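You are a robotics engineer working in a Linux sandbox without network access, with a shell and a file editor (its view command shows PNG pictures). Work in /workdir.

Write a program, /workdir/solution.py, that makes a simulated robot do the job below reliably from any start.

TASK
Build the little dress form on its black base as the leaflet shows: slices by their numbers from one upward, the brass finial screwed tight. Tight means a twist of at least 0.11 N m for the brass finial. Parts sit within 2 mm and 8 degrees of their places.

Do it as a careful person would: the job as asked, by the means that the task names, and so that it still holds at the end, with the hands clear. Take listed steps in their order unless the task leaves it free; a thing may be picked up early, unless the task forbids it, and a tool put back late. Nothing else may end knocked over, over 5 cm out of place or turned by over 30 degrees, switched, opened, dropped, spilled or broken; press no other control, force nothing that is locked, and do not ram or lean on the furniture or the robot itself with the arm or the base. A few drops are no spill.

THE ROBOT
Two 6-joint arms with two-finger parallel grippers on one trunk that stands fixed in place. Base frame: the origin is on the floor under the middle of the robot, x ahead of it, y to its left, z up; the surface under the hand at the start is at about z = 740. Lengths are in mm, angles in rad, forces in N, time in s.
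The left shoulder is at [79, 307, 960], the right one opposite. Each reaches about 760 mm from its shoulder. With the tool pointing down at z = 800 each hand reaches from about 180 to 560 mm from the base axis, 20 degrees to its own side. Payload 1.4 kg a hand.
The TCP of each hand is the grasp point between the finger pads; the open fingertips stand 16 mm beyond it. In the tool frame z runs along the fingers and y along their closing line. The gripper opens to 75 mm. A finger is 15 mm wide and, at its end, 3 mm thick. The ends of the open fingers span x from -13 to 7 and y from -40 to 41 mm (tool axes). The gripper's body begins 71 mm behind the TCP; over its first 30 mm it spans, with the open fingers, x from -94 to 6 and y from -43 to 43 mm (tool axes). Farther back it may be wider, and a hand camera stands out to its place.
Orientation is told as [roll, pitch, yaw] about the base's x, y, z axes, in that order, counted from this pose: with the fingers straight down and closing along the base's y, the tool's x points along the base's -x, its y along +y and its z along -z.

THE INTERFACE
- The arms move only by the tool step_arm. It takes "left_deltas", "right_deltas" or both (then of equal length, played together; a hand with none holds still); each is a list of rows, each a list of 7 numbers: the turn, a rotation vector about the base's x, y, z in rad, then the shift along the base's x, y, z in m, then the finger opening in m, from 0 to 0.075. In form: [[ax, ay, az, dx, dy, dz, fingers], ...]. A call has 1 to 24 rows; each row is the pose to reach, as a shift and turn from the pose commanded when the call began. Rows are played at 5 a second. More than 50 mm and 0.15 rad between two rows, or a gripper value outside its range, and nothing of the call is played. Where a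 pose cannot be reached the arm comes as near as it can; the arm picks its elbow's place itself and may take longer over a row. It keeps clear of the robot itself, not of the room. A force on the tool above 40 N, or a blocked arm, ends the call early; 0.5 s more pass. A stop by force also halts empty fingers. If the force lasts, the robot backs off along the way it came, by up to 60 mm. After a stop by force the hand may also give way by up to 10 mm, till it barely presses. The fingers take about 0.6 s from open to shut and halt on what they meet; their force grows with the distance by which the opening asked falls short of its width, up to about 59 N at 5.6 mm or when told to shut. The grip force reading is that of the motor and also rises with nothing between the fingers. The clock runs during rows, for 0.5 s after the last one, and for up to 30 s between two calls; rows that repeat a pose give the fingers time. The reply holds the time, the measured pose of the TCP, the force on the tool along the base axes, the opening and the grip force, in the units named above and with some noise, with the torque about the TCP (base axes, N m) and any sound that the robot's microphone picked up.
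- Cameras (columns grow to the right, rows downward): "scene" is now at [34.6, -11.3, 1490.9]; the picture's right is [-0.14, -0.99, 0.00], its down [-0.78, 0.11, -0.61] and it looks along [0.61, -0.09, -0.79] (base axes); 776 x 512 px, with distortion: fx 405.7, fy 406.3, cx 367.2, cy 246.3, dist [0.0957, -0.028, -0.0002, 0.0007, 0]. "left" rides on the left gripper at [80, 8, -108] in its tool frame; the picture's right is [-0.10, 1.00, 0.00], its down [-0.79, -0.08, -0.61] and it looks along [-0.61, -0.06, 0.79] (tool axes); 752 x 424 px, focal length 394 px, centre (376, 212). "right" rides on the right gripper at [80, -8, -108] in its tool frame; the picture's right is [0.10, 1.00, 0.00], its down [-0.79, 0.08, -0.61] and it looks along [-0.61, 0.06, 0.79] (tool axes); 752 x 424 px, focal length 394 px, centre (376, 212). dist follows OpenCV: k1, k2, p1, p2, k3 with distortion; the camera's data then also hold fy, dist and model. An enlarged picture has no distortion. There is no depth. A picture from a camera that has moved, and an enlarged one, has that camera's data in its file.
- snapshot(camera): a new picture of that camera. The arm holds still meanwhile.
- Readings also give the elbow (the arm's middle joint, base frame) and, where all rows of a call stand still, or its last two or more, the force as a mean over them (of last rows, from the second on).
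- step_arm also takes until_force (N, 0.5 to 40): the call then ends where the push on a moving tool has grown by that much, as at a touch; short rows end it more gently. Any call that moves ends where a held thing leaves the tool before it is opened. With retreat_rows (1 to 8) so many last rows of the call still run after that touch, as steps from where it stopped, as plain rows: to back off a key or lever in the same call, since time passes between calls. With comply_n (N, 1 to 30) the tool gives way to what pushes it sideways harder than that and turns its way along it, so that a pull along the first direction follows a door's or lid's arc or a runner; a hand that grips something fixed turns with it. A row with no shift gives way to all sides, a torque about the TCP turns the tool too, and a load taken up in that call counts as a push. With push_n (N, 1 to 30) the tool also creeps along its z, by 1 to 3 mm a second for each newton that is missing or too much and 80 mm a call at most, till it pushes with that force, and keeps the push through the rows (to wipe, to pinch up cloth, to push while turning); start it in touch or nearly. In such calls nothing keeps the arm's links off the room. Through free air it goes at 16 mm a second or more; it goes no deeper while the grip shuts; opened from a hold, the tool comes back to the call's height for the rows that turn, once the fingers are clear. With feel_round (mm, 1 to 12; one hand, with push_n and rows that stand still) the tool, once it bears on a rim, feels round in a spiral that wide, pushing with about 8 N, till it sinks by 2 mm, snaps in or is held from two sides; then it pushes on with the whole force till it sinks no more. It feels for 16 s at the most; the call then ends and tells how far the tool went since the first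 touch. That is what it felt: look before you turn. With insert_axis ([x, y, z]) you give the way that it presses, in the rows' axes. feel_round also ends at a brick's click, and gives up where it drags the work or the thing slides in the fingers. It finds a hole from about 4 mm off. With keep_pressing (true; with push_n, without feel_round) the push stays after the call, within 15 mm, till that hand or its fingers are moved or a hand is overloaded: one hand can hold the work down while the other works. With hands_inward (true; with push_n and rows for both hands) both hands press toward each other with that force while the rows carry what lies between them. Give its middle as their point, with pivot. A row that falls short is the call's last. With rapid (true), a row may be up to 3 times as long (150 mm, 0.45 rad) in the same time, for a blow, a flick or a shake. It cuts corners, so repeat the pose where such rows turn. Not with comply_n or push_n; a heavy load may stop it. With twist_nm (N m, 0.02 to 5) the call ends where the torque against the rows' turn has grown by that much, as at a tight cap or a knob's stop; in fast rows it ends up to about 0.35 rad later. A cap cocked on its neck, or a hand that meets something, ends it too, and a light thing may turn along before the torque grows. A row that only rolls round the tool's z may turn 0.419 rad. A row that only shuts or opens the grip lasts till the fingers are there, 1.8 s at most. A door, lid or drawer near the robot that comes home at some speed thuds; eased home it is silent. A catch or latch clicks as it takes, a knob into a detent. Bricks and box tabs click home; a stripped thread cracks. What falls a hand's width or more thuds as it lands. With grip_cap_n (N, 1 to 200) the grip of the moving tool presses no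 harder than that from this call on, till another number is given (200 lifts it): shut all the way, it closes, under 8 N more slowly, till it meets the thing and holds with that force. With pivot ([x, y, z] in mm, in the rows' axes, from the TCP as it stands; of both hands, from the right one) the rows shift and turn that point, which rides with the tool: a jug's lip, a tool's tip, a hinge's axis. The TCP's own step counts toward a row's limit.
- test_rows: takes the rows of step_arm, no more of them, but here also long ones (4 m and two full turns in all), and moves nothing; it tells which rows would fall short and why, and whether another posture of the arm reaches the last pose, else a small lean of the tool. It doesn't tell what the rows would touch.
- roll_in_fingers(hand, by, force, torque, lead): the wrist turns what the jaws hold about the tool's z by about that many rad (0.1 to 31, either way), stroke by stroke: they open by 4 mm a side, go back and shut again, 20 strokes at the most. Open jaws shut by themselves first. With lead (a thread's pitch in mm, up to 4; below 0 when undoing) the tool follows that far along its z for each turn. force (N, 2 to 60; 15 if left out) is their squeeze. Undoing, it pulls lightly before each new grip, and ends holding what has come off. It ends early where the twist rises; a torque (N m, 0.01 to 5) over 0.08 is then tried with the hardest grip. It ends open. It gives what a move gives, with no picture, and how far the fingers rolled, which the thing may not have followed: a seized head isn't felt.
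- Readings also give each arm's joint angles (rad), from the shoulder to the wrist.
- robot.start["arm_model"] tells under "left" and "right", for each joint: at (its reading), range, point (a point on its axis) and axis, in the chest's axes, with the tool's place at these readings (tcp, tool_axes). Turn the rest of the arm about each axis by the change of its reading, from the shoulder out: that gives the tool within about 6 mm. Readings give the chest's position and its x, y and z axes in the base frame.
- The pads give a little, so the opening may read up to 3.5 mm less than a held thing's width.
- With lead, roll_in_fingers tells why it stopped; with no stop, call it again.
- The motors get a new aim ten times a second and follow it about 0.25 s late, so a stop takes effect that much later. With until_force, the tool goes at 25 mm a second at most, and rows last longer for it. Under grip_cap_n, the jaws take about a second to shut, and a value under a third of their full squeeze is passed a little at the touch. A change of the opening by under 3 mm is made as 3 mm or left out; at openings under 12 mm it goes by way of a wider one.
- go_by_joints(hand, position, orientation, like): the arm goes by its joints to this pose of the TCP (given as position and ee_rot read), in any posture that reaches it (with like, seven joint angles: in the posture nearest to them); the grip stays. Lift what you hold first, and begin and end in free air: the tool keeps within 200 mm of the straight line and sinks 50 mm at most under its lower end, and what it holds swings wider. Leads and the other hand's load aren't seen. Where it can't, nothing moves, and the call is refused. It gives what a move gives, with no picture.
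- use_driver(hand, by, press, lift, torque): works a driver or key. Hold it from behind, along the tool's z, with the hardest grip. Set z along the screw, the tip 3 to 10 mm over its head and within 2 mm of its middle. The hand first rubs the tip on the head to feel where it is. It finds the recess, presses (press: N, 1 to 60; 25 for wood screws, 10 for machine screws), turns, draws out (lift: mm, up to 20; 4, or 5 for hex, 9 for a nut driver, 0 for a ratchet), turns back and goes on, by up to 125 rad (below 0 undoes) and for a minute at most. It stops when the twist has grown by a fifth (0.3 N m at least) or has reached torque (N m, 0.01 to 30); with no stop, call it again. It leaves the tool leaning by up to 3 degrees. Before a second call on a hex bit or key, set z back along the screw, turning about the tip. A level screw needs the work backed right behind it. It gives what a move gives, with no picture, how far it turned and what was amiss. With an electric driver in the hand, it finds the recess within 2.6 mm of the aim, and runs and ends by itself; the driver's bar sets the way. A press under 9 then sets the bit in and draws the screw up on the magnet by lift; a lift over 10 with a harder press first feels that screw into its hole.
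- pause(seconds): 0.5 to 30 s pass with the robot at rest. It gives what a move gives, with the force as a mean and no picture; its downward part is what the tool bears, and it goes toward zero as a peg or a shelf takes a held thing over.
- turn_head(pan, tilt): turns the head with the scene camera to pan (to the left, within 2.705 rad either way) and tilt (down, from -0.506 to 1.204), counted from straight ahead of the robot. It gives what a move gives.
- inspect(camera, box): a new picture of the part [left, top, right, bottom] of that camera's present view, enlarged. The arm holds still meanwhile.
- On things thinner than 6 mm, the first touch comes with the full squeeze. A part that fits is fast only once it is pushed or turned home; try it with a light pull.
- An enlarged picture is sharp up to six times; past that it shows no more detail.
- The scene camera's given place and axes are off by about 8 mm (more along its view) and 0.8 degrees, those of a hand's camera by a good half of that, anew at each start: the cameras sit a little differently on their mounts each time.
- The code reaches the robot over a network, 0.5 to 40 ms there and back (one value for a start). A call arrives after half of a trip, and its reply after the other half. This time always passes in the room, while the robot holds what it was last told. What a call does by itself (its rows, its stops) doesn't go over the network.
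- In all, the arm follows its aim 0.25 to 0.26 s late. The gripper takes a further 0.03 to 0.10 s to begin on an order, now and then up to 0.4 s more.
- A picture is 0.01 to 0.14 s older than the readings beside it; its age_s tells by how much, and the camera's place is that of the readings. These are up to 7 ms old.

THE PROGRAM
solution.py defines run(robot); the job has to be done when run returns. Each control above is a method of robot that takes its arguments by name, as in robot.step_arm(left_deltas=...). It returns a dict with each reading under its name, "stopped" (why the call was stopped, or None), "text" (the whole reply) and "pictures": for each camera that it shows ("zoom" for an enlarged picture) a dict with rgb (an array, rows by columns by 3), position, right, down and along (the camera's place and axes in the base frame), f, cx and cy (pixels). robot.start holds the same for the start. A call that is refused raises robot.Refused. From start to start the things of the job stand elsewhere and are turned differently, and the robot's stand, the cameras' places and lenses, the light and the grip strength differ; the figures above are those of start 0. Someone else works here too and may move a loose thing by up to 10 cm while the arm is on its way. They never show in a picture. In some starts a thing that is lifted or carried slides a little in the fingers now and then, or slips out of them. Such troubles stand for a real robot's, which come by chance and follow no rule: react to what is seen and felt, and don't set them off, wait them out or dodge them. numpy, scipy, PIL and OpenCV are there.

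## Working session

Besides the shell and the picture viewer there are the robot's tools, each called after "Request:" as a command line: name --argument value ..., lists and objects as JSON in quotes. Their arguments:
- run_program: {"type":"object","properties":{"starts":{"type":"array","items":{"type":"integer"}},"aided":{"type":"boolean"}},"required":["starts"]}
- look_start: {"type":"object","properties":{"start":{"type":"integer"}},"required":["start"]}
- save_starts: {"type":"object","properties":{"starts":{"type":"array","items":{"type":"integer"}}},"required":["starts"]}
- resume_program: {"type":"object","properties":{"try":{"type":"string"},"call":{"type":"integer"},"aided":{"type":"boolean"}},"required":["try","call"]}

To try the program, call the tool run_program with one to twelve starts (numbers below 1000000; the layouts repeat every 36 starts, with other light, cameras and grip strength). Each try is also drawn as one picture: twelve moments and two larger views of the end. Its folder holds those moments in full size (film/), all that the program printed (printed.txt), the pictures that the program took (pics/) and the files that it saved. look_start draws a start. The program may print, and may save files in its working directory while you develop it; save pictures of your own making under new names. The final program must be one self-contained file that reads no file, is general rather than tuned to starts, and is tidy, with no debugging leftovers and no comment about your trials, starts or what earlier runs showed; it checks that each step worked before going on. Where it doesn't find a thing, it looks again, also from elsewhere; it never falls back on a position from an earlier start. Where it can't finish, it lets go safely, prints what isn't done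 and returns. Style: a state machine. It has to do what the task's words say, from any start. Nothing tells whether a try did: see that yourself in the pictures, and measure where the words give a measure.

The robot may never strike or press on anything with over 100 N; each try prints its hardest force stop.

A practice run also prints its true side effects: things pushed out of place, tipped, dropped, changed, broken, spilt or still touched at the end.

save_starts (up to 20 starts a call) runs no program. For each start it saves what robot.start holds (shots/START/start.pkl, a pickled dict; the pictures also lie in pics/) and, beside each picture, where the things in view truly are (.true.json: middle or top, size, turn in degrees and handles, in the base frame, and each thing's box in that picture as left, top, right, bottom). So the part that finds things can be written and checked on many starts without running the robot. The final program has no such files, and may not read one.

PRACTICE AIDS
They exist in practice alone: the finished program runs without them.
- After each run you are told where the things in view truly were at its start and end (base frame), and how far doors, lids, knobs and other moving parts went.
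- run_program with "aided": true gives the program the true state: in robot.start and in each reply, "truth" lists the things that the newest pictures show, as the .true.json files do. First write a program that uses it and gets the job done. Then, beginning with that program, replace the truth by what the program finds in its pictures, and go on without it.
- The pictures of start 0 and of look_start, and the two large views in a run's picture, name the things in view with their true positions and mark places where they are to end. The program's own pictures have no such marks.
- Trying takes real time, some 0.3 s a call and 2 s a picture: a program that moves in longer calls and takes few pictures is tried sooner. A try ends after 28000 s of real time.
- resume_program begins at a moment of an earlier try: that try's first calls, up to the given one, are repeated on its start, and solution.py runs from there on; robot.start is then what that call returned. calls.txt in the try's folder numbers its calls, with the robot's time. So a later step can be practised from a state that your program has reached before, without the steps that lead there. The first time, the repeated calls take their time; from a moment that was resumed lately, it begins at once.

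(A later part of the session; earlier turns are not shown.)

Request:
run_program --starts '[19,20,21,22]'

```text
start 19: the program ran to its end; ended at 1642 s after 1159 calls; force stops 0; side effects: none; picture: runs/049_start19/film.png
truly, at the start (base frame, mm): bun foot middle [532.0, 515.0, 754.0], turned 156.0 degrees; turned stem middle [404.0, -339.0, 762.0], turned 34.0 degrees; hem plate middle [588.0, -4.0, 751.0], turned -177.0 degrees; form slice middle [420.0, -188.0, 753.0], turned -95.0 degrees; form slice middle [305.0, 100.0, 753.0], turned -163.0 degrees; form slice middle [327.0, -243.0, 753.0], turned -178.0 degrees; form slice middle [531.0, 297.0, 753.0], turned -89.0 degrees; form slice middle [484.0, -87.0, 753.0], turned -62.0 degrees; form slice middle [376.0, 337.0, 753.0], turned -108.0 degrees; form slice middle [580.0, -204.0, 753.0], turned 16.0 degrees; form slice middle [492.0, 199.0, 753.0], turned 159.0 degrees; form slice middle [316.0, -42.0, 753.0], turned 154.0 degrees; shoulder piece middle [338.0, 440.0, 753.0], turned 139.0 degrees; form neck middle [303.0, -141.0, 757.0], turned 43.0 degrees; neck disc middle [378.0, 224.0, 744.0], turned 153.0 degrees; brass finial middle [499.0, -265.0, 750.0], turned 75.0 degrees
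truly, at the end (base frame, mm): bun foot middle [445.0, 60.0, 773.0], turned -89.0 degrees; turned stem middle [445.0, 59.0, 799.0], turned -90.0 degrees; hem plate middle [445.0, 59.0, 822.0], turned -90.0 degrees; form slice middle [447.0, 59.0, 838.0], turned -88.0 degrees; form slice middle [447.0, 60.0, 856.0], turned -88.0 degrees; form slice middle [447.0, 60.0, 874.0], turned -89.0 degrees; form slice middle [446.0, 60.0, 892.0], turned -91.0 degrees; form slice middle [444.0, 60.0, 910.0], turned -89.0 degrees; form slice middle [444.0, 60.0, 928.0], turned -89.0 degrees; form slice middle [441.0, 60.0, 946.0], turned -89.0 degrees; form slice middle [441.0, 60.0, 964.0], turned -90.0 degrees; form slice middle [443.0, 61.0, 982.0], turned -91.0 degrees; shoulder piece middle [446.0, 61.0, 1000.0], turned -90.0 degrees; form neck middle [445.0, 61.0, 1021.0], turned -90.0 degrees; neck disc middle [445.0, 60.0, 1027.0], turned 175.0 degrees; brass finial middle [445.0, 61.0, 1045.0], turned 145.0 degrees
Built, with the finial tight; the parts are within 0.5 mm and 4 degrees of their places.

start 20: the program ran to its end; ended at 1655 s after 1126 calls; force stops 0; side effects: none; picture: runs/049_start20/film.png
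truly, at the start (base frame, mm): bun foot middle [373.0, 385.0, 754.0], turned 156.0 degrees; turned stem middle [534.0, -326.0, 762.0], turned -177.0 degrees; hem plate middle [578.0, 98.0, 751.0], turned 90.0 degrees; form slice middle [554.0, -76.0, 753.0], turned 40.0 degrees; form slice middle [306.0, 105.0, 753.0], turned -135.0 degrees; form slice middle [413.0, -169.0, 753.0], turned -11.0 degrees; form slice middle [618.0, 339.0, 753.0], turned 33.0 degrees; form slice middle [422.0, -60.0, 753.0], turned -44.0 degrees; form slice middle [328.0, 250.0, 753.0], turned 168.0 degrees; form slice middle [454.0, -274.0, 753.0], turned 117.0 degrees; form slice middle [520.0, 214.0, 753.0], turned 14.0 degrees; form slice middle [319.0, -24.0, 753.0], turned 68.0 degrees; shoulder piece middle [312.0, 498.0, 753.0], turned 57.0 degrees; form neck middle [345.0, -278.0, 757.0], turned -73.0 degrees; brass finial middle [444.0, -364.0, 750.0], turned -145.0 degrees; button bowl middle [540.0, -570.0, 874.0], turned 0.0 degrees
truly, at the end (base frame, mm): bun foot middle [445.0, 60.0, 773.0], turned -91.0 degrees; turned stem middle [445.0, 60.0, 799.0], turned -91.0 degrees; hem plate middle [444.0, 60.0, 822.0], turned -91.0 degrees; form slice middle [446.0, 60.0, 838.0], turned -92.0 degrees; form slice middle [447.0, 60.0, 856.0], turned -92.0 degrees; form slice middle [446.0, 60.0, 874.0], turned -92.0 degrees; form slice middle [446.0, 61.0, 892.0], turned -91.0 degrees; form slice middle [444.0, 61.0, 910.0], turned -92.0 degrees; form slice middle [444.0, 61.0, 928.0], turned -90.0 degrees; form slice middle [441.0, 61.0, 946.0], turned -89.0 degrees; form slice middle [441.0, 61.0, 964.0], turned -89.0 degrees; form slice middle [443.0, 61.0, 982.0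], turned -92.0 degrees; shoulder piece middle [447.0, 61.0, 1000.0], turned -91.0 degrees; form neck middle [445.0, 61.0, 1021.0], turned -91.0 degrees; neck disc middle [446.0, 61.0, 1027.0], turned 24.0 degrees; brass finial middle [445.0, 61.0, 1045.0], turned 133.0 degrees
finial: the jaws shut to 29.9 mm on something 21.8 mm wide
finial: the jaws shut to 29.9 mm on something 21.8 mm wide
Built, with the finial tight; the parts are within 1.0 mm and 3 degrees of their places.

start 21: the program ran to its end; ended at 1747 s after 1168 calls; force stops 0; side effects: none; picture: runs/049_start21/film.png
truly, at the start (base frame, mm): bun foot middle [570.0, 12.0, 754.0], turned -95.0 degrees; turned stem middle [594.0, -198.0, 762.0], turned 128.0 degrees; hem plate middle [581.0, 115.0, 751.0], turned 149.0 degrees; form slice middle [421.0, -408.0, 753.0], turned -119.0 degrees; form slice middle [294.0, -53.0, 753.0], turned -137.0 degrees; form slice middle [307.0, -364.0, 753.0], turned 125.0 degrees; form slice middle [528.0, 270.0, 753.0], turned 63.0 degrees; form slice middle [484.0, -300.0, 753.0], turned 89.0 degrees; form slice middle [374.0, 45.0, 753.0], turned 174.0 degrees; form slice middle [456.0, -26.0, 753.0], turned -2.0 degrees; form slice middle [321.0, -210.0, 753.0], turned -127.0 degrees; shoulder piece middle [363.0, 261.0, 753.0], turned 10.0 degrees; form neck middle [599.0, -487.0, 757.0], turned 73.0 degrees; neck disc middle [485.0, 114.0, 744.0], turned -29.0 degrees; brass finial middle [499.0, -486.0, 750.0], turned -151.0 degrees; form base middle [445.0, -140.0, 755.0], turned -90.0 degrees
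truly, at the end (base frame, mm): bun foot middle [445.0, -140.0, 773.0], turned -90.0 degrees; turned stem middle [444.0, -140.0, 799.0], turned -89.0 degrees; hem plate middle [444.0, -140.0, 822.0], turned -88.0 degrees; form slice middle [446.0, -140.0, 838.0], turned -89.0 degrees; form slice middle [446.0, -140.0, 856.0], turned -89.0 degrees; form slice middle [446.0, -140.0, 874.0], turned -89.0 degrees; form slice middle [445.0, -140.0, 892.0], turned -88.0 degrees; form slice middle [444.0, -140.0, 910.0], turned -88.0 degrees; form slice middle [443.0, -139.0, 928.0], turned -88.0 degrees; form slice middle [441.0, -139.0, 946.0], turned -88.0 degrees; form slice middle [441.0, -139.0, 964.0], turned -89.0 degrees; form slice middle [443.0, -139.0, 982.0], turned -88.0 degrees; shoulder piece middle [446.0, -139.0, 1000.0], turned -89.0 degrees; form neck middle [445.0, -139.0, 1021.0], turned -89.0 degrees; neck disc middle [445.0, -139.0, 1027.0], turned 26.0 degrees; brass finial middle [445.0, -139.0, 1045.0], turned 116.0 degrees
slice 3: the slice 3 is not where it was last seen
Built, with the finial tight; the parts are within 0.9 mm and 3 degrees of their places.

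start 22: the program ran to its end; ended at 1612 s after 1043 calls; force stops 0; side effects: none; picture: runs/049_start22/film.png
truly, at the start (base frame, mm): bun foot middle [325.0, 206.0, 754.0], turned 122.0 degrees; turned stem middle [595.0, -111.0, 762.0], turned -15.0 degrees; hem plate middle [579.0, 24.0, 751.0], turned -125.0 degrees; form slice middle [439.0, -348.0, 753.0], turned 178.0 degrees; form slice middle [318.0, -16.0, 753.0], turned -76.0 degrees; form slice middle [311.0, -395.0, 753.0], turned -105.0 degrees; form slice middle [519.0, 257.0, 753.0], turned -139.0 degrees; form slice middle [415.0, -250.0, 753.0], turned 124.0 degrees; form slice middle [468.0, 148.0, 753.0], turned -124.0 degrees; form slice middle [687.0, -320.0, 753.0], turned -12.0 degrees; form slice middle [429.0, 36.0, 753.0], turned 4.0 degrees; form slice middle [299.0, -190.0, 753.0], turned 152.0 degrees; shoulder piece middle [384.0, 395.0, 753.0], turned -4.0 degrees; form neck middle [414.0, -441.0, 757.0], turned 59.0 degrees; neck disc middle [391.0, 326.0, 744.0], turned -166.0 degrees; brass finial middle [471.0, -472.0, 750.0], turned -53.0 degrees
truly, at the end (base frame, mm): bun foot middle [445.0, -90.0, 773.0], turned -92.0 degrees; turned stem middle [445.0, -91.0, 799.0], turned -92.0 degrees; hem plate middle [444.0, -91.0, 822.0], turned -92.0 degrees; form slice middle [446.0, -91.0, 838.0], turned -91.0 degrees; form slice middle [447.0, -91.0, 856.0], turned -90.0 degrees; form slice middle [447.0, -91.0, 874.0], turned -90.0 degrees; form slice middle [446.0, -91.0, 892.0], turned -91.0 degrees; form slice middle [445.0, -90.0, 910.0], turned -93.0 degrees; form slice middle [444.0, -90.0, 928.0], turned -93.0 degrees; form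 slice middle [441.0, -90.0, 946.0], turned -90.0 degrees; form slice middle [441.0, -91.0, 964.0], turned -89.0 degrees; form slice middle [443.0, -90.0, 982.0], turned -91.0 degrees; shoulder piece middle [446.0, -90.0, 1000.0], turned -89.0 degrees; form neck middle [445.0, -91.0, 1021.0], turned -90.0 degrees; neck disc middle [445.0, -91.0, 1027.0], turned -167.0 degrees; brass finial middle [445.0, -91.0, 1045.0], turned 135.0 degrees
slice 7: it is not between the fingers
Built, with the finial tight; the parts are within 1.0 mm and 4 degrees of their places.
```

```bash
cd /workdir && cmp solution.py tmp/final_v3.py && echo same && wc -l solution.py && ls runs | tail -8 && cat runs/049_start20/printed.txt
```

```text
same
2174 solution.py
048_start120
048_start16
048_start17
048_start18
049_start19
049_start20
049_start21
049_start22
finial: the jaws shut to 29.9 mm on something 21.8 mm wide
finial: the jaws shut to 29.9 mm on something 21.8 mm wide
Built, with the finial tight; the parts are within 1.0 mm and 3 degrees of their places.
```

```bash
cd /workdir && cat src/i_job.py
```

```text
# ---------------------------------------------------------------- the job

SEATED = 1.25  # the finial's height over the disc, as measured, below which it is about to bear on it
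TWIST_LIMIT = 0.2  # N m, as the wrist reckons it
WOUND_UP = np.radians(60)  # the joints' play is 38 degrees, and each degree more takes 0.0075 N m: over 0.16 N m
ROCKING = np.radians([36, -29, 23, -17, 12, -7, 3, 0])  # shares out the play of the joints between both ways
WEDGING = 2.6  # mm for each rad of twist by which the tapered pegs push the top backward
TRIES = ((0, 0), (0, 0), (1.2, 0), (-1.2, 0), (0, 1.2), (0, -1.2))  # how far aside a part is tried on its peg
PATIENCE = 10  # setbacks for each part


def parked(arm):
    return shift(200, -520 * SIDE[arm.hand], 980) @ tool(-0.9 * SIDE[arm.hand], 0.1)


def misfit(rows):
    """How far the form's posture is from square, as a share of limits that leave room for errors of sight."""
    twists, offsets = np.degrees(rows[:, 0]), norm(rows[:, 1:])
    return max(abs(twists).max() / 5.5, abs(twists[-2:].mean()) / 3.2, offsets.max() / 1.15)


class Job:
    """A state machine: each state does one step, checks that it worked and returns the next state."""

    def __init__(self, robot):
        readings = dict(robot.start)
        self.robot, self.head, self.room = robot, Head(robot), Room()
        self.arms = [Arm(robot, hand, readings) for hand in SIDE]
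        self.arms[1].twin, self.arms[0].twin = self.arms
        self.arm, self.move, self.gauge, self.wrench = self.arms[0], None, None, None
        self.near = None  # where the next part was last known to be
        self.setbacks = dict.fromkeys(ORDER, 0)
        self.rockings = 0
        self.calibrated = self.threaded = self.tight = False

    def run(self, state):
        while state:
            try:
                state = state()
            except (Trouble, self.robot.Refused) as trouble:
                print(f"{self.name}: {trouble}")
                self.setbacks[self.name] += 1
                if state in (self.pick, self.carry, self.insert, self.seat):
                    self.room.failed.append((self.name, self.arm.hand, self.move.grip))
                patient = self.setbacks[self.name] <= PATIENCE
                state = None if state == self.give_up else self.recover if patient else self.give_up

    @property
    def name(self):
        """The part that is next to go on."""
        return ORDER[self.room.built]

    @property
    def holding(self):
        """Whether the working hand has a part that would fall if it were let go."""
        return bool(self.arm.load) and self.arm.width > 5 and not self.threaded

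    def travel(self, arm, q, exact=False):
        arm.follow(self.room.route(arm, q), exact)

    def park(self, arm):
        q = joints(arm.hand, parked(arm))
        if norm(q - arm.q) > 0.15:
            self.travel(arm, q)

    def make_room(self, poses):
        """Park the idle arm if it is near any of these tool poses."""
        idle = self.arm.twin
        Q = self.arm.solve(np.array([T @ shift(z=-back) for T in poses for back in (0, BACK_OFF)]))
        balls = arm_balls(self.arm, Q, 75)
        if self.room.clearance(idle, idle.q, np.zeros((1, 4)), idle.opening, other=balls)[0] < 40:
            self.park(idle)

    def eyes(self):
        """The cameras that search the table, each brought to its place in turn; the hands come first now and then."""
        def head():
            for pan, tilt in OUTLOOKS:
                self.head.aim(pan, tilt)
                yield self.head

        def hands():
            base = self.room.base[:3, 3]
            middle = base + [50, 0, 0] if self.near is None else np.r_[self.near[:2], TABLE]
            arms = sorted(self.arms, key=lambda arm: norm(shoulder(arm.hand) - middle))
            for aside, arm in itertools.product((0, 280), arms):
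                point = base + [50, -aside * SIDE[arm.hand], 0] if aside else middle
                self.travel(arm, self.room.lookout(arm, point, 0.5 * SIDE[arm.hand]), True)
                yield arm
                self.park(arm)

        for arm in self.arms:
            self.park(arm)
        if not self.calibrated:
            return head()
        return itertools.chain(*(hands(), head()) if self.setbacks[self.name] % 3 == 2 else (head(), hands()))

    def approach(self):
        """Bring the fingers close to the next part, looking at it on the way; returns its pose as the arm knows it."""
        arm, name, grip, room = self.arm, self.name, self.move.grip, self.room
        shape, charted = SHAPE[name], room.loose[name]
        shapes, fallen = [shape, OUTLINE[name]] if name == "finial" else [shape], not rests(name, charted)
        arm.opening = grip.opening
        self.travel(arm, arm.solve(charted @ grip.pose @ shift(z=-BACK_OFF)))
        del room.loose[name]
        covers = [cover for cover in room.covers() if norm((cover[1] - charted)[:2, 3]) < 200]
        seen = arm.sight(shapes, charted, name, covers, fallen=fallen)
        arm.glide(seen @ grip.pose @ shift(z=-28))
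        return arm.sight(shapes, seen if fallen else charted, name, covers, fallen=fallen)

    # The states, in the order in which they are gone through.

    def begin(self):
        for arm in self.arms:
            arm.jump(joints(arm.hand, parked(arm)))
        return self.survey

    def survey(self):
        """Find the parts that are not charted, and any that have been moved; a doubtful find is sought further."""
        room = self.room
        scores = dict.fromkeys(room.loose, SURE)
        for looks, eye in enumerate(self.eyes()):
            names = ORDER[room.built:]
            wanted = [name for name in names if scores.get(name, 0) < SURE]
            lost = (self.name, self.near) if self.near is not None else None
            finds = search(eye, names, wanted, room.covers(wanted), lost)
            if room.base is None and len(finds) > 8:
                self.head.level(finds)
            for find in finds:
                if find.score > scores.get(find.name, 0):
                    scores[find.name], room.loose[find.name] = find.score, find.place
            if "base" in room.loose:
                room.base, room.built = room.loose.pop("base"), 1
                Chart(eye.look()).furnish(room)
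            needed = [self.name] if self.calibrated else ORDER[room.built:]
            if min(scores.get(name, 0) for name in needed) > SURE - 0.04 * (looks + 2 * (not self.calibrated)):
                break
        if self.name in room.loose:
            return self.choose if self.calibrated else self.calibrate
        if self.wrench:
            self.threaded = True
            return self.engage
        self.setbacks[self.name] += PATIENCE // 3
        self.near = None if self.setbacks[self.name] > PATIENCE // 2 else self.near
        raise Trouble("it is nowhere to be seen")

    def calibrate(self):
        """Let each arm learn its errors by looking at its fingers and, from three sides, at the base."""
        for arm in self.arms:
            fingers_found = False
            for side in (0.0, -0.7, 0.7):
                self.travel(arm, self.room.lookout(arm, self.room.base[:3, 3], side), True)
                fingers_found = fingers_found or arm.find_fingers()
                arm.sight([SHAPE["base"]], self.room.base, "base", self.room.covers(), FAINT)
            self.park(arm)
        self.calibrated = True
        return self.choose

    def choose(self):
        if self.name not in self.room.loose:
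            return self.survey
        self.move = self.room.plan(self.name, self.arms)
        self.arm, self.near = self.move.arm, self.room.loose[self.name][:3, 3]
        self.make_room([T @ self.move.grip.pose for T in (self.room.loose[self.name], self.move.goal)])
        return self.pick if self.move.grip.opening else self.drag

    def drag(self):
        """Draw a part that no grip reaches over the table, with the fingertips pressed on its top; then look for it."""
        arm, way = self.arm, self.move.goal[:3, 3] - self.near
        touch = self.approach() @ self.move.grip.pose
        corners = [8 * UP, 6 * unit(way) - PRESS * UP, way - PRESS * UP, way + 30 * UP]
        steps = np.concatenate([np.linspace(a, b, int(norm(b - a) / 5) + 2) for a, b in zip(corners, corners[1:])])
        paths = (arm.solve(shift(*(steps + short * unit(way)).T) @ touch) for short in range(0, 14, 2))
        path = next((path for path in paths if slack(path).min() > 0), None)
        if path is None:
            raise Trouble("the fingers do not get to it")
        arm.glide(arm.model(path[0]), 8, exact=True)
        self.near = self.move.goal[:3, 3]
        arm.follow(path)
        arm.withdraw(arm.pose @ shift(z=-45))
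        self.setbacks[self.name] += 1
        return self.survey if self.setbacks[self.name] <= PATIENCE else self.give_up

    def pick(self):
        arm, name, grip, shape = self.arm, self.name, self.move.grip, SHAPE[self.name]
        fallen = not rests(name, self.room.loose[name])
        seen = self.approach()
        arm.glide(shift(z=1) @ seen @ grip.pose, 8, exact=True)
        view = arm.look(apply(seen, shape.middle), shape.radius + 3)
        fit = view.find(shape, seen, weights(0.04, 2.5) if fallen else weights([0.008, 0.008, 0.02], 1.5), 5)
        if fit.quality < 0.33:
            raise Trouble("it is not between the fingers")
        if arm.settle(fit.pose @ grip.pose, 1.2) > 3.5:
            raise Trouble("the fingers do not get to it")
        hold = inv(arm.pose) @ fit.pose
        arm.grip(grip.width)
        arm.load = name, hold
        arm.glide(shift(z=35) @ arm.pose)
        arm.find_load()
        if fallen:
            return self.stage
        return self.find_key if name == "neck" else self.replan if self.move.final else self.put_down

    def find_key(self):
        """The neck looks the same all round, so the other hand looks at the socket in its underside."""
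        arm, watcher = self.arm, self.arm.twin
        side = SIDE[watcher.hand]
        self.travel(watcher, watcher.solve(shift(300, -300 * side, 980) @ tool(0.9 * side, 1.1)))
        self.travel(arm, self.room.showing(arm), True)
        view = watcher.look(arm.held[:3, 3], 32)
        fit = view.find(SOCKET, arm.held, weights(0.03, 4), 14, turn(2, np.radians(np.arange(0, 360, 10))))
        if fit.quality < FOUND:
            raise Trouble("its socket is not to be seen")
        arm.load = "neck", arm.load[1] @ turn(2, heading(inv(arm.held) @ fit.pose))
        return self.replan

    def replan(self):
        """Plan the rest of the move with the grip as it has turned out."""
        self.move = self.room.plan(self.name, self.arms, self.arm)
        self.make_room([self.move.goal @ self.move.grip.pose])
        return self.carry if self.move.final else self.put_down

    def stage(self):
        """Plan to put the part down, with the grip as it has turned out."""
        self.move = self.room.plan(self.name, self.arms, self.arm, stage=True)
        self.make_room([self.move.goal @ self.move.grip.pose])
        return self.put_down

    def put_down(self):
        """Set the part on the table, where it can be taken in a better grip."""
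        arm, name, goal, shape = self.arm, self.name, self.move.goal, SHAPE[self.name]
        self.travel(arm, arm.solve(shift(z=35) @ goal @ inv(arm.load[1])))
        with suppress(Trouble):
            arm.find_load()
        arm.glide(shift(z=6) @ goal @ inv(arm.load[1]))
        arm.glide(shift(z=-2) @ goal @ inv(arm.load[1]), 3, True, False)
        held, self.near = arm.held, goal[:3, 3]
        arm.let_go()
        fit = arm.look(apply(held, shape.middle), shape.radius + 8).find(shape, held, weights(0.03, 3), 8)
        arm.withdraw(arm.pose @ shift(z=-45))
        if fit.quality > FOUND and rests(name, goal):
            self.room.loose[name] = laid_flat(name, fit.pose, (arm.pose @ arm.mount)[:3, 3])
        return self.choose

    def carry(self):
        """Bring the part over the stack and the other hand's camera to its side."""
        arm, watcher, room, goal = self.arm, self.arm.twin, self.room, self.move.goal
        below, seat = stack(room.built), room.seat(self.name)
        above = shift(z=PEG_HEIGHT[ORDER[room.built - 1]] + 30) @ goal @ inv(arm.load[1])
        self.travel(arm, arm.solve(shift(*-20 * unit(above[:3, 2] * [1, 1, 0])) @ above))
        post = room.watch_post(watcher, arm, goal @ inv(arm.load[1]))
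        if norm(post - watcher.q) > 0:
            self.travel(watcher, post, True)
        side_top = watcher.sight([below], seat, "stack", least=FAINT)
        arm.find_load()
        top = arm.sight([below], seat, "stack", least=FAINT)
        self.gauge = Gauge(arm, watcher, below, top, side_top, inv(seat) @ goal)
        self.gauge.hover(PEG_HEIGHT[ORDER[room.built - 1]] + 13)
        self.gauge.measure()
        return self.offer if self.name == "finial" else self.insert

    def insert(self):
        """Line the part up and lower it till the peg has gone in, trying a little to each side if it has not."""
        arm, gauge, peg = self.arm, self.gauge, PEG_HEIGHT[ORDER[self.room.built - 1]]
        for aside in TRIES:
            gauge.align(peg + 2.5, aside)
            height = gauge.sink(peg - 5, aside)
            if peg - 2 <= height < peg - 0.7:
                height = gauge.sink(peg - 6, aside)
            if height < peg - 2:
                return self.seat
            arm.glide(shift(z=peg + 3 - height) @ arm.pose, 3, True)
        raise Trouble("it does not go onto the peg")

    def seat(self):
        if self.gauge.sink(-1) > 1.2 and self.gauge.sink(-3) > 2.5:
            raise Trouble("it does not go home")
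        self.arm.let_go()
        return self.check

    def check(self):
        """See whether the released part sits on its seat; if it sits askew on the stack, it is taken again."""
        gauge, self.gauge, errors = self.gauge, None, []
        for error in gauge.released(self.name):
            if abs(error[5]) < 2.2 and norm(error[:2]) < 0.07:
                self.room.built, self.near = self.room.built + 1, None
                return self.choose
            errors.append(error)
        if errors:
            self.room.loose[self.name] = nudge(self.move.goal, errors[0])
        raise Trouble("it does not sit on its seat")

    def offer(self):
        """Lower the finial onto its stud. The thread takes it at a touch; from then on it would lift the neck."""
        gauge, stud = self.gauge, PEG_HEIGHT["disc"]
        gauge.measure()
        for tried, aside in enumerate(TRIES):
            caught = not gauge.align(stud + 4, aside, stud + 0.8) and tried
            self.threaded = True
            if gauge.sink(stud - 3.5, aside) < stud - 0.6 or caught:
                return self.thread
            self.threaded = False
        raise Trouble("it does not go onto its stud")

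    def thread(self):
        """Give the finial its first turn in the grip in which it was brought."""
        arm, axis, steps = self.arm, shift(*self.arm.held[:3, 3]), np.arange(1, 13)
        self.gauge = None
        screwing = shift(z=-0.03 * steps) @ axis @ turn(2, -0.08 * steps) @ inv(axis)
        arm.follow(arm.solve(screwing @ arm.pose), True, False)
        arm.let_go(45)
        return self.engage

    def engage(self):
        """Bring the arm with the longest stroke to the finial and let it find the stack's axis from both ends."""
        room, seat = self.room, self.room.seat("finial")
        self.arm = arm = max(self.arms, key=lambda arm: min(np.ptp(stroke_range(room, arm)), 1.45))
        self.wrench = wrench = Wrench(arm, stroke_range(room, arm), seat, self.wrench.rise if self.wrench else 6.5)
        middle, arm.opening = wrench.yaw, 42.0
        self.park(arm.twin)
        self.head.aim(*OUTLOOKS[0])
        room.loose["finial"] = shift(z=wrench.rise) @ seat
        self.travel(arm, arm.solve(knurl_grip(wrench.point, middle) @ shift(z=-45)), True)
        del room.loose["finial"]
        self.threaded = self.tight
        wrench.measure()
        self.threaded = True
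        arm.glide(knurl_grip(wrench.point, middle), 8)
        centres = {}
        for yaw in (middle, wrench.low, wrench.high):
            wrench.swing(yaw)
            centres[yaw] = wrench.top[:3, 3]
        wrench.centres = centres
        return self.straighten if self.tight else self.screw

    def screw(self):
        """Run the finial down with a grip so light that it would slip before it forced anything."""
        wrench = self.wrench
        for _ in range(25):
            before = wrench.rise
            for _ in range(7):
                if wrench.rise < SEATED:
                    return self.tighten
                wrench.take(wrench.high, 12)
                wrench.turn(wrench.low)
                wrench.release()
            if before - wrench.rise < 0.25:
                break
        raise Trouble("it does not go down its thread")

    def tighten(self):
        """Turn till the twist stops the hand. The head checks that the stack is then wound up like a spring; where the
        hand hides the stack from it, four stops at rising twists are the proof.
        """
        wrench, stops, stopped = self.wrench, 0, False
        for _ in range(11):
            wrench.take(wrench.within(wrench.low + 1.0) if stopped and stops % 2 else wrench.high, 30)
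            stopped = wrench.turn(wrench.low, twist_nm=TWIST_LIMIT + 0.015 * stops)
            if stopped:
                stops += 1
                self.tight = stops >= 4
                with suppress(Trouble):
                    self.tight = gap(self.head.crown(self.room)[1], self.room.base)[2] < -WOUND_UP
                wrench.turn(wrench.within(wrench.yaw + 0.5))
            wrench.release()
            if stopped:
                self.arm.jump(self.arm.q)
            if self.tight:
                return self.straighten
        raise Trouble("it does not get tight")

    def straighten(self):
        """Tightening has taken up the play of every joint one way: rock the top till the form stands square.

        A joint only slides sideways while it turns, so an offset is taken out by rocking anew about a corrected axis.
        """
        wrench, aim = self.wrench, np.zeros(3)
        for tried in range(16):
            wrench.swing(wrench.aside)
            with wrench.out_of_sight():
                rows = self.head.posture(self.room)
            if misfit(rows) < min(1 + 0.02 * self.rockings, 1.3):
                return self.finish
            twist, offset = 1.1 * rows[-2:, 0].mean(), np.r_[rows[-1, 1:], 0]  # the neck's
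            if tried and abs(twist) > np.radians(13):
                self.tight = False
                raise Trouble("the stack has not followed it, so it may have come loose")
            if tried:
                aim = np.clip(aim - np.r_[rows[4:, 1:].mean(0), 0] * max(0.7 / tried, 0.3), -3, 3)
            wrench.recentre(offset - aim, heading(self.room.base) + twist)
            start = wrench.within((wrench.low + wrench.high - ROCKING.max() - min(ROCKING.min(), twist)) / 2 + twist)
            wrench.take(start, 25, 1.0)
            for swing in ROCKING:
                aside = WEDGING * abs(swing) * self.room.base[:3, 1]
                wrench.turn(wrench.within(start + swing - twist), aside, exact=swing == 0)
            wrench.top, self.rockings = wrench.top @ turn(2, -twist), self.rockings + 1
            wrench.release()
        raise Trouble("the form does not stand square")

    def finish(self):
        """Get clear and check the form once more."""
        self.arm.let_go(70)
        for arm in self.arms:
            self.park(arm)
        rows = self.head.posture(self.room)
        if misfit(rows) > min(1.25 + 0.02 * self.rockings, 1.45):
            raise Trouble("the form does not stand square")
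        print(f"Built, with the finial tight; the parts are within {norm(rows[:, 1:]).max():.1f} mm and "
              f"{np.degrees(abs(rows[:, 0]).max()):.0f} degrees of their places.")

    def recover(self):
        """After a setback: get clear, then go on from what is still known."""
        arm = self.arm
        if self.room.base is None:
            return self.begin
        if arm.load:
            self.near = arm.held[:3, 3]
        if self.holding:
            self.gauge, found = None, False
            arm.withdraw(shift(z=25) @ arm.pose)
            with suppress(Trouble):
                arm.find_load()
                found = True
            again = found and self.move.final and self.setbacks[self.name] % 2 and self.name != "neck"
            return self.replan if again else self.stage
        if norm(joints(arm.hand, parked(arm)) - arm.q) > 0.15:
            arm.let_go(50)
        if self.threaded:
            return self.engage
        return self.check if self.gauge else self.choose if self.calibrated else self.survey

    def give_up(self):
        """Say what is not done, put down what is in the hand and get clear."""
        if self.threaded:
            print("Not done: " + ("the form is not squared up" if self.tight else "the finial is not screwed tight"))
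        else:
            print("Not done, for they are not put on: " + ", ".join(ORDER[self.room.built:]))
        if self.holding:
            self.arm.withdraw(shift(z=25) @ self.arm.pose)
            self.stage()
            self.put_down()
        elif norm(joints(self.arm.hand, parked(self.arm)) - self.arm.q) > 0.15:
            self.arm.let_go(50)
        for arm in self.arms:
            self.park(arm)


def run(robot):
    job = Job(robot)
    job.run(job.begin)
```

```bash
cd /workdir && ls runs/049_start20 runs/049_start20/film && wc -l runs/049_start20/calls.txt && tail -120 runs/049_start20/calls.txt | cut -c1-200 && ls runs/049_start20/pics | tail -60
```

```text
runs/049_start20:
calls.txt
film
film.png
pics
printed.txt
solution.py

runs/049_start20/film:
00_0s.png
01_52s.png
02_101s.png
03_170s.png
04_274s.png
05_427s.png
06_651s.png
07_809s.png
08_997s.png
09_1188s.png
10_1456s.png
11_1655s.png
1126 runs/049_start20/calls.txt
1007 1433.2 s step_arm
1008 1434.3 s step_arm
1009 1439.6 s step_arm
1010 1439.7 s inspect
1011 1441.1 s step_arm
1012 1443.6 s step_arm
1013 1449.0 s step_arm
1014 1449.9 s step_arm
1015 1451.0 s step_arm
1016 1456.3 s step_arm
1017 1456.3 s inspect
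1018 1457.8 s step_arm
1019 1459.1 s step_arm
1020 1461.4 s step_arm
1021 1466.7 s step_arm
1022 1467.7 s step_arm
1023 1468.8 s step_arm
1024 1474.1 s step_arm
1025 1474.1 s inspect
1026 1475.6 s step_arm
1027 1477.0 s step_arm
1028 1478.7 s step_arm
1029 1479.8 s step_arm
1030 1481.2 s step_arm
1031 1482.3 s turn_head
1032 1482.3 s snapshot
1033 1487.4 s step_arm
1034 1487.4 s inspect
1035 1489.1 s step_arm
1036 1490.4 s step_arm
1037 1490.4 s inspect
1038 1493.8 s step_arm
1039 1493.8 s inspect
1040 1499.3 s step_arm
1041 1499.3 s inspect
1042 1500.9 s step_arm
1043 1500.9 s inspect
1044 1502.7 s step_arm
1045 1512.6 s step_arm
1046 1513.5 s step_arm
1047 1514.6 s step_arm
1048 1520.1 s step_arm
1049 1520.1 s inspect
1050 1521.6 s step_arm
1051 1522.9 s step_arm
1052 1524.8 s step_arm
1053 1531.7 s step_arm
1054 1531.7 s inspect
1055 1533.9 s step_arm
1056 1535.0 s step_arm
1057 1535.7 s go_by_joints
1058 1538.0 s step_arm
1059 1538.0 s inspect
1060 1539.4 s step_arm
1061 1541.3 s step_arm
1062 1548.2 s step_arm
1063 1548.2 s inspect
1064 1550.6 s step_arm
1065 1551.8 s step_arm
1066 1552.5 s go_by_joints
1067 1556.6 s step_arm
1068 1556.6 s inspect
1069 1558.7 s step_arm
1070 1563.2 s step_arm
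1071 1563.2 s inspect
1072 1565.4 s step_arm
1073 1566.5 s step_arm
1074 1567.3 s go_by_joints
1075 1568.6 s step_arm
1076 1568.6 s inspect
1077 1569.9 s step_arm
1078 1569.9 s inspect
1079 1570.0 s inspect
1080 1571.3 s step_arm
1081 1575.9 s step_arm
1082 1575.9 s inspect
1083 1577.3 s step_arm
1084 1579.5 s step_arm
1085 1583.6 s step_arm
1086 1587.5 s step_arm
1087 1590.8 s step_arm
1088 1593.5 s step_arm
1089 1596.1 s step_arm
1090 1598.0 s step_arm
1091 1599.5 s step_arm
1092 1601.0 s step_arm
1093 1602.1 s step_arm
1094 1605.5 s step_arm
1095 1605.5 s inspect
1096 1606.7 s step_arm
1097 1606.7 s inspect
1098 1606.9 s inspect
1099 1608.2 s step_arm
1100 1611.4 s step_arm
1101 1611.4 s inspect
1102 1612.8 s step_arm
1103 1614.2 s step_arm
1104 1615.5 s step_arm
1105 1617.4 s step_arm
1106 1619.7 s step_arm
1107 1623.7 s step_arm
1108 1627.0 s step_arm
1109 1629.7 s step_arm
1110 1632.0 s step_arm
1111 1633.9 s step_arm
1112 1635.4 s step_arm
1113 1637.0 s step_arm
1114 1638.1 s step_arm
1115 1641.6 s step_arm
1116 1641.6 s inspect
1117 1642.9 s step_arm
1118 1642.9 s inspect
1119 1643.0 s inspect
1120 1644.4 s step_arm
1121 1645.5 s step_arm
1122 1646.8 s step_arm
1123 1652.9 s step_arm
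1124 1655.0 s step_arm
1125 1655.0 s inspect
1126 1655.1 s inspect
863_zoom.json
863_zoom.png
864_zoom.json
864_zoom.png
865_zoom.json
865_zoom.png
867_zoom.json
867_zoom.png
868_zoom.json
868_zoom.png
869_zoom.json
869_zoom.png
870_zoom.json
870_zoom.png
872_zoom.json
872_zoom.png
873_zoom.json
873_zoom.png
880_zoom.json
880_zoom.png
881_zoom.json
881_zoom.png
883_zoom.json
883_zoom.png
884_zoom.json
884_zoom.png
891_scene.json
891_scene.png
893_zoom.json
893_zoom.png
896_zoom.json
896_zoom.png
898_zoom.json
898_zoom.png
900_zoom.json
900_zoom.png
902_zoom.json
902_zoom.png
911_zoom.json
911_zoom.png
919_zoom.json
919_zoom.png
926_zoom.json
926_zoom.png
939_zoom.json
939_zoom.png
945_zoom.json
945_zoom.png
953_zoom.json
953_zoom.png
962_zoom.json
962_zoom.png
971_zoom.json
971_zoom.png
982_zoom.json
982_zoom.png
988_zoom.json
988_zoom.png
994_zoom.json
994_zoom.png
```

```bash
cd /workdir && sed -n 690,860p runs/049_start20/calls.txt | awk '{printf "%s:%s:%s  ", $1,$2,$4} END{print ""}' && ls runs/049_start20/pics | grep png | tr '\n' ' '
```

```text
690:889.5:step_arm  691:889.5:inspect  692:889.5:inspect  693:890.7:step_arm  694:891.8:step_arm  695:891.8:inspect  696:895.4:step_arm  697:895.4:inspect  698:896.8:step_arm  699:896.8:inspect  700:898.8:step_arm  701:898.8:inspect  702:900.5:step_arm  703:901.6:step_arm  704:901.6:inspect  705:907.3:step_arm  706:913.4:step_arm  707:915.3:step_arm  708:915.3:inspect  709:920.3:step_arm  710:923.1:step_arm  711:923.1:inspect  712:923.1:inspect  713:923.2:inspect  714:925.0:step_arm  715:925.0:inspect  716:925.1:inspect  717:926.5:step_arm  718:926.5:inspect  719:926.6:inspect  720:928.0:step_arm  721:929.4:step_arm  722:930.7:step_arm  723:930.7:inspect  724:930.8:inspect  725:932.4:step_arm  726:932.4:inspect  727:932.4:inspect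  728:933.8:step_arm  729:933.8:inspect  730:933.8:inspect  731:935.0:step_arm  732:936.1:step_arm  733:936.1:inspect  734:945.5:step_arm  735:946.8:step_arm  736:951.7:step_arm  737:951.7:inspect  738:953.0:step_arm  739:953.1:inspect  740:955.0:step_arm  741:955.0:inspect  742:956.4:step_arm  743:957.7:step_arm  744:958.9:step_arm  745:960.0:step_arm  746:960.0:inspect  747:965.6:step_arm  748:971.6:step_arm  749:972.9:step_arm  750:972.9:inspect  751:973.0:inspect  752:973.0:inspect  753:974.8:step_arm  754:974.8:inspect  755:974.9:inspect  756:976.3:step_arm  757:976.3:inspect  758:976.4:inspect  759:977.8:step_arm  760:979.1:step_arm  761:980.4:step_arm  762:981.8:step_arm  763:981.8:inspect  764:981.9:inspect  765:983.6:step_arm  766:983.6:inspect  767:983.7:inspect  768:985.6:step_arm  769:985.6:inspect  770:985.7:inspect  771:986.8:step_arm  772:987.9:step_arm  773:987.9:inspect  774:993.8:step_arm  775:993.8:inspect  776:995.2:step_arm  777:995.2:inspect  778:997.2:step_arm  779:997.2:inspect  780:998.4:step_arm  781:999.5:step_arm  782:999.5:inspect  783:1002.7:step_arm  784:1002.7:inspect  785:1003.7:step_arm  786:1005.4:step_arm  787:1006.5:step_arm  788:1007.6:step_arm  789:1007.7:inspect  790:1009.0:step_arm  791:1014.8:step_arm  792:1018.5:step_arm  793:1018.5:inspect  794:1020.0:step_arm  795:1020.0:inspect  796:1022.0:step_arm  797:1022.0:inspect  798:1023.3:step_arm  799:1024.7:step_arm  800:1026.0:step_arm  801:1027.3:step_arm  802:1028.4:step_arm  803:1029.5:step_arm  804:1029.5:inspect  805:1035.8:step_arm  806:1041.6:step_arm  807:1042.9:step_arm  808:1042.9:inspect  809:1043.0:inspect  810:1043.0:inspect  811:1044.8:step_arm  812:1044.8:inspect  813:1044.9:inspect  814:1045.0:inspect  815:1045.0:inspect  816:1046.4:step_arm  817:1046.4:inspect  818:1046.5:inspect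  819:1047.9:step_arm  820:1049.2:step_arm  821:1050.6:step_arm  822:1051.9:step_arm  823:1053.2:step_arm  824:1053.2:inspect  825:1053.3:inspect  826:1055.1:step_arm  827:1055.1:inspect  828:1055.1:inspect  829:1058.7:step_arm  830:1059.8:step_arm  831:1061.1:step_arm  832:1067.0:step_arm  833:1067.8:step_arm  834:1068.8:turn_head  835:1068.8:snapshot  836:1073.2:step_arm  837:1073.2:inspect  838:1075.1:step_arm  839:1076.4:step_arm  840:1076.4:inspect  841:1079.9:step_arm  842:1079.9:inspect  843:1085.4:step_arm  844:1085.4:inspect  845:1086.9:step_arm  846:1086.9:inspect  847:1088.4:step_arm  848:1089.8:step_arm  849:1091.1:step_arm  850:1093.4:step_arm  851:1098.8:step_arm  852:1099.7:step_arm  853:1100.8:step_arm  854:1106.2:step_arm  855:1106.2:inspect  856:1107.6:step_arm  857:1109.2:step_arm  858:1111.5:step_arm  859:1116.9:step_arm  860:1117.8:step_arm  
000_left.png 000_right.png 000_scene.png 004_scene.png 005_zoom.png 006_zoom.png 007_zoom.png 008_zoom.png 009_zoom.png 010_zoom.png 012_zoom.png 013_zoom.png 014_zoom.png 016_zoom.png 017_zoom.png 018_zoom.png 020_zoom.png 021_zoom.png 022_zoom.png 024_zoom.png 025_zoom.png 026_zoom.png 028_zoom.png 032_zoom.png 033_zoom.png 036_zoom.png 039_zoom.png 046_zoom.png 047_zoom.png 050_zoom.png 053_zoom.png 059_zoom.png 061_zoom.png 063_zoom.png 069_zoom.png 073_zoom.png 079_zoom.png 084_zoom.png 086_zoom.png 088_zoom.png 093_zoom.png 1004_zoom.png 1009_scene.png 100_zoom.png 1011_zoom.png 1014_zoom.png 1016_zoom.png 1018_zoom.png 101_zoom.png 1020_zoom.png 1027_zoom.png 102_zoom.png 1036_zoom.png 1046_zoom.png 104_zoom.png 1055_zoom.png 105_zoom.png 1063_zoom.png 1070_zoom.png 1078_zoom.png 107_zoom.png 1086_zoom.png 108_zoom.png 1093_scene.png 1095_zoom.png 1098_zoom.png 1100_zoom.png 1102_zoom.png 1104_zoom.png 1110_zoom.png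 1115_zoom.png 1120_zoom.png 1124_zoom.png 1129_zoom.png 1133_zoom.png 1138_zoom.png 1140_zoom.png 1141_zoom.png 1144_zoom.png 1157_zoom.png 1159_zoom.png 115_zoom.png 1160_zoom.png 1163_zoom.png 116_zoom.png 1178_zoom.png 1180_zoom.png 1181_zoom.png 1188_zoom.png 1189_zoom.png 122_zoom.png 123_zoom.png 130_zoom.png 131_zoom.png 136_zoom.png 137_zoom.png 139_zoom.png 140_zoom.png 142_zoom.png 143_zoom.png 146_zoom.png 147_zoom.png 154_zoom.png 155_zoom.png 159_zoom.png 160_zoom.png 162_zoom.png 163_zoom.png 166_zoom.png 167_zoom.png 170_zoom.png 176_zoom.png 178_zoom.png 180_zoom.png 184_zoom.png 189_zoom.png 190_zoom.png 191_zoom.png 193_zoom.png 194_zoom.png 196_zoom.png 197_zoom.png 203_zoom.png 204_zoom.png 206_zoom.png 207_zoom.png 209_zoom.png 210_zoom.png 213_zoom.png 218_zoom.png 220_zoom.png 222_zoom.png 229_zoom.png 231_zoom.png 236_zoom.png 241_zoom.png 243_zoom.png 245_zoom.png 250_zoom.png 256_zoom.png 257_zoom.png 258_zoom.png 260_zoom.png 261_zoom.png 263_zoom.png 264_zoom.png 271_zoom.png 272_zoom.png 276_zoom.png 277_zoom.png 280_zoom.png 281_zoom.png 283_zoom.png 284_zoom.png 286_zoom.png 287_zoom.png 291_zoom.png 295_zoom.png 297_zoom.png 299_zoom.png 305_zoom.png 307_zoom.png 312_zoom.png 315_zoom.png 318_zoom.png 320_zoom.png 327_zoom.png 332_zoom.png 333_zoom.png 334_zoom.png 336_zoom.png 337_zoom.png 339_zoom.png 340_zoom.png 343_zoom.png 344_zoom.png 346_zoom.png 347_zoom.png 349_zoom.png 350_zoom.png 353_zoom.png 358_zoom.png 360_zoom.png 362_zoom.png 367_zoom.png 372_zoom.png 373_zoom.png 374_zoom.png 376_zoom.png 377_zoom.png 379_zoom.png 380_zoom.png 382_zoom.png 383_zoom.png 385_zoom.png 386_zoom.png 388_zoom.png 389_zoom.png 392_zoom.png 396_zoom.png 399_zoom.png 401_zoom.png 406_zoom.png 410_zoom.png 411_zoom.png 412_zoom.png 414_zoom.png 415_zoom.png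 418_zoom.png 419_zoom.png 421_zoom.png 422_zoom.png 426_zoom.png 427_zoom.png 429_zoom.png 430_zoom.png 432_zoom.png 433_zoom.png 436_zoom.png 440_zoom.png 443_zoom.png 445_zoom.png 449_zoom.png 454_zoom.png 455_zoom.png 456_zoom.png 458_zoom.png 459_zoom.png 461_zoom.png 462_zoom.png 468_zoom.png 469_zoom.png 471_zoom.png 472_zoom.png 474_zoom.png 475_zoom.png 478_zoom.png 481_zoom.png 483_zoom.png 485_zoom.png 491_zoom.png 496_zoom.png 497_zoom.png 498_zoom.png 500_zoom.png 501_zoom.png 503_zoom.png 504_zoom.png 507_zoom.png 508_zoom.png 510_zoom.png 511_zoom.png 513_zoom.png 514_zoom.png 517_zoom.png 522_zoom.png 524_zoom.png 526_zoom.png 532_zoom.png 537_zoom.png 538_zoom.png 539_zoom.png 541_zoom.png 542_zoom.png 544_zoom.png 545_zoom.png 550_zoom.png 551_zoom.png 553_zoom.png 554_zoom.png 556_zoom.png 557_zoom.png 560_zoom.png 565_zoom.png 567_zoom.png 569_zoom.png 572_zoom.png 578_zoom.png 579_zoom.png 580_zoom.png 582_zoom.png 583_zoom.png 585_zoom.png 586_zoom.png 592_zoom.png 593_zoom.png 597_zoom.png 598_zoom.png 600_zoom.png 601_zoom.png 603_zoom.png 604_zoom.png 607_zoom.png 612_zoom.png 614_zoom.png 616_zoom.png 619_zoom.png 623_zoom.png 624_zoom.png 625_zoom.png 627_zoom.png 628_zoom.png 630_zoom.png 631_zoom.png 633_zoom.png 634_zoom.png 636_zoom.png 637_zoom.png 640_zoom.png 643_zoom.png 645_zoom.png 647_zoom.png 652_zoom.png 654_zoom.png 659_zoom.png 663_zoom.png 665_zoom.png 667_zoom.png 672_zoom.png 678_zoom.png 679_zoom.png 680_zoom.png 682_zoom.png 683_zoom.png 685_zoom.png 686_zoom.png 692_zoom.png 693_zoom.png 695_zoom.png 696_zoom.png 698_zoom.png 699_zoom.png 702_zoom.png 707_zoom.png 710_zoom.png 712_zoom.png 715_zoom.png 720_zoom.png 721_zoom.png 722_zoom.png 724_zoom.png 725_zoom.png 727_zoom.png 728_zoom.png 733_zoom.png 734_zoom.png 737_zoom.png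 738_zoom.png 740_zoom.png 741_zoom.png 743_zoom.png 744_zoom.png 747_zoom.png 749_zoom.png 751_zoom.png 754_zoom.png 757_zoom.png 761_zoom.png 764_zoom.png 765_zoom.png 766_zoom.png 768_zoom.png 769_zoom.png 771_zoom.png 772_zoom.png 776_zoom.png 777_zoom.png 779_zoom.png 780_zoom.png 782_zoom.png 783_zoom.png 786_zoom.png 791_zoom.png 793_zoom.png 795_zoom.png 800_zoom.png 804_zoom.png 805_zoom.png 806_zoom.png 808_zoom.png 809_zoom.png 811_zoom.png 812_zoom.png 817_zoom.png 818_zoom.png 820_zoom.png 821_zoom.png 823_zoom.png 824_zoom.png 827_zoom.png 829_zoom.png 831_zoom.png 834_zoom.png 837_zoom.png 839_zoom.png 844_zoom.png 848_zoom.png 850_zoom.png 852_zoom.png 859_zoom.png 863_zoom.png 864_zoom.png 865_zoom.png 867_zoom.png 868_zoom.png 869_zoom.png 870_zoom.png 872_zoom.png 873_zoom.png 880_zoom.png 881_zoom.png 883_zoom.png 884_zoom.png 891_scene.png 893_zoom.png 896_zoom.png 898_zoom.png 900_zoom.png 902_zoom.png 911_zoom.png 919_zoom.png 926_zoom.png 939_zoom.png 945_zoom.png 953_zoom.png 962_zoom.png 971_zoom.png 982_zoom.png 988_zoom.png 994_zoom.png 
```

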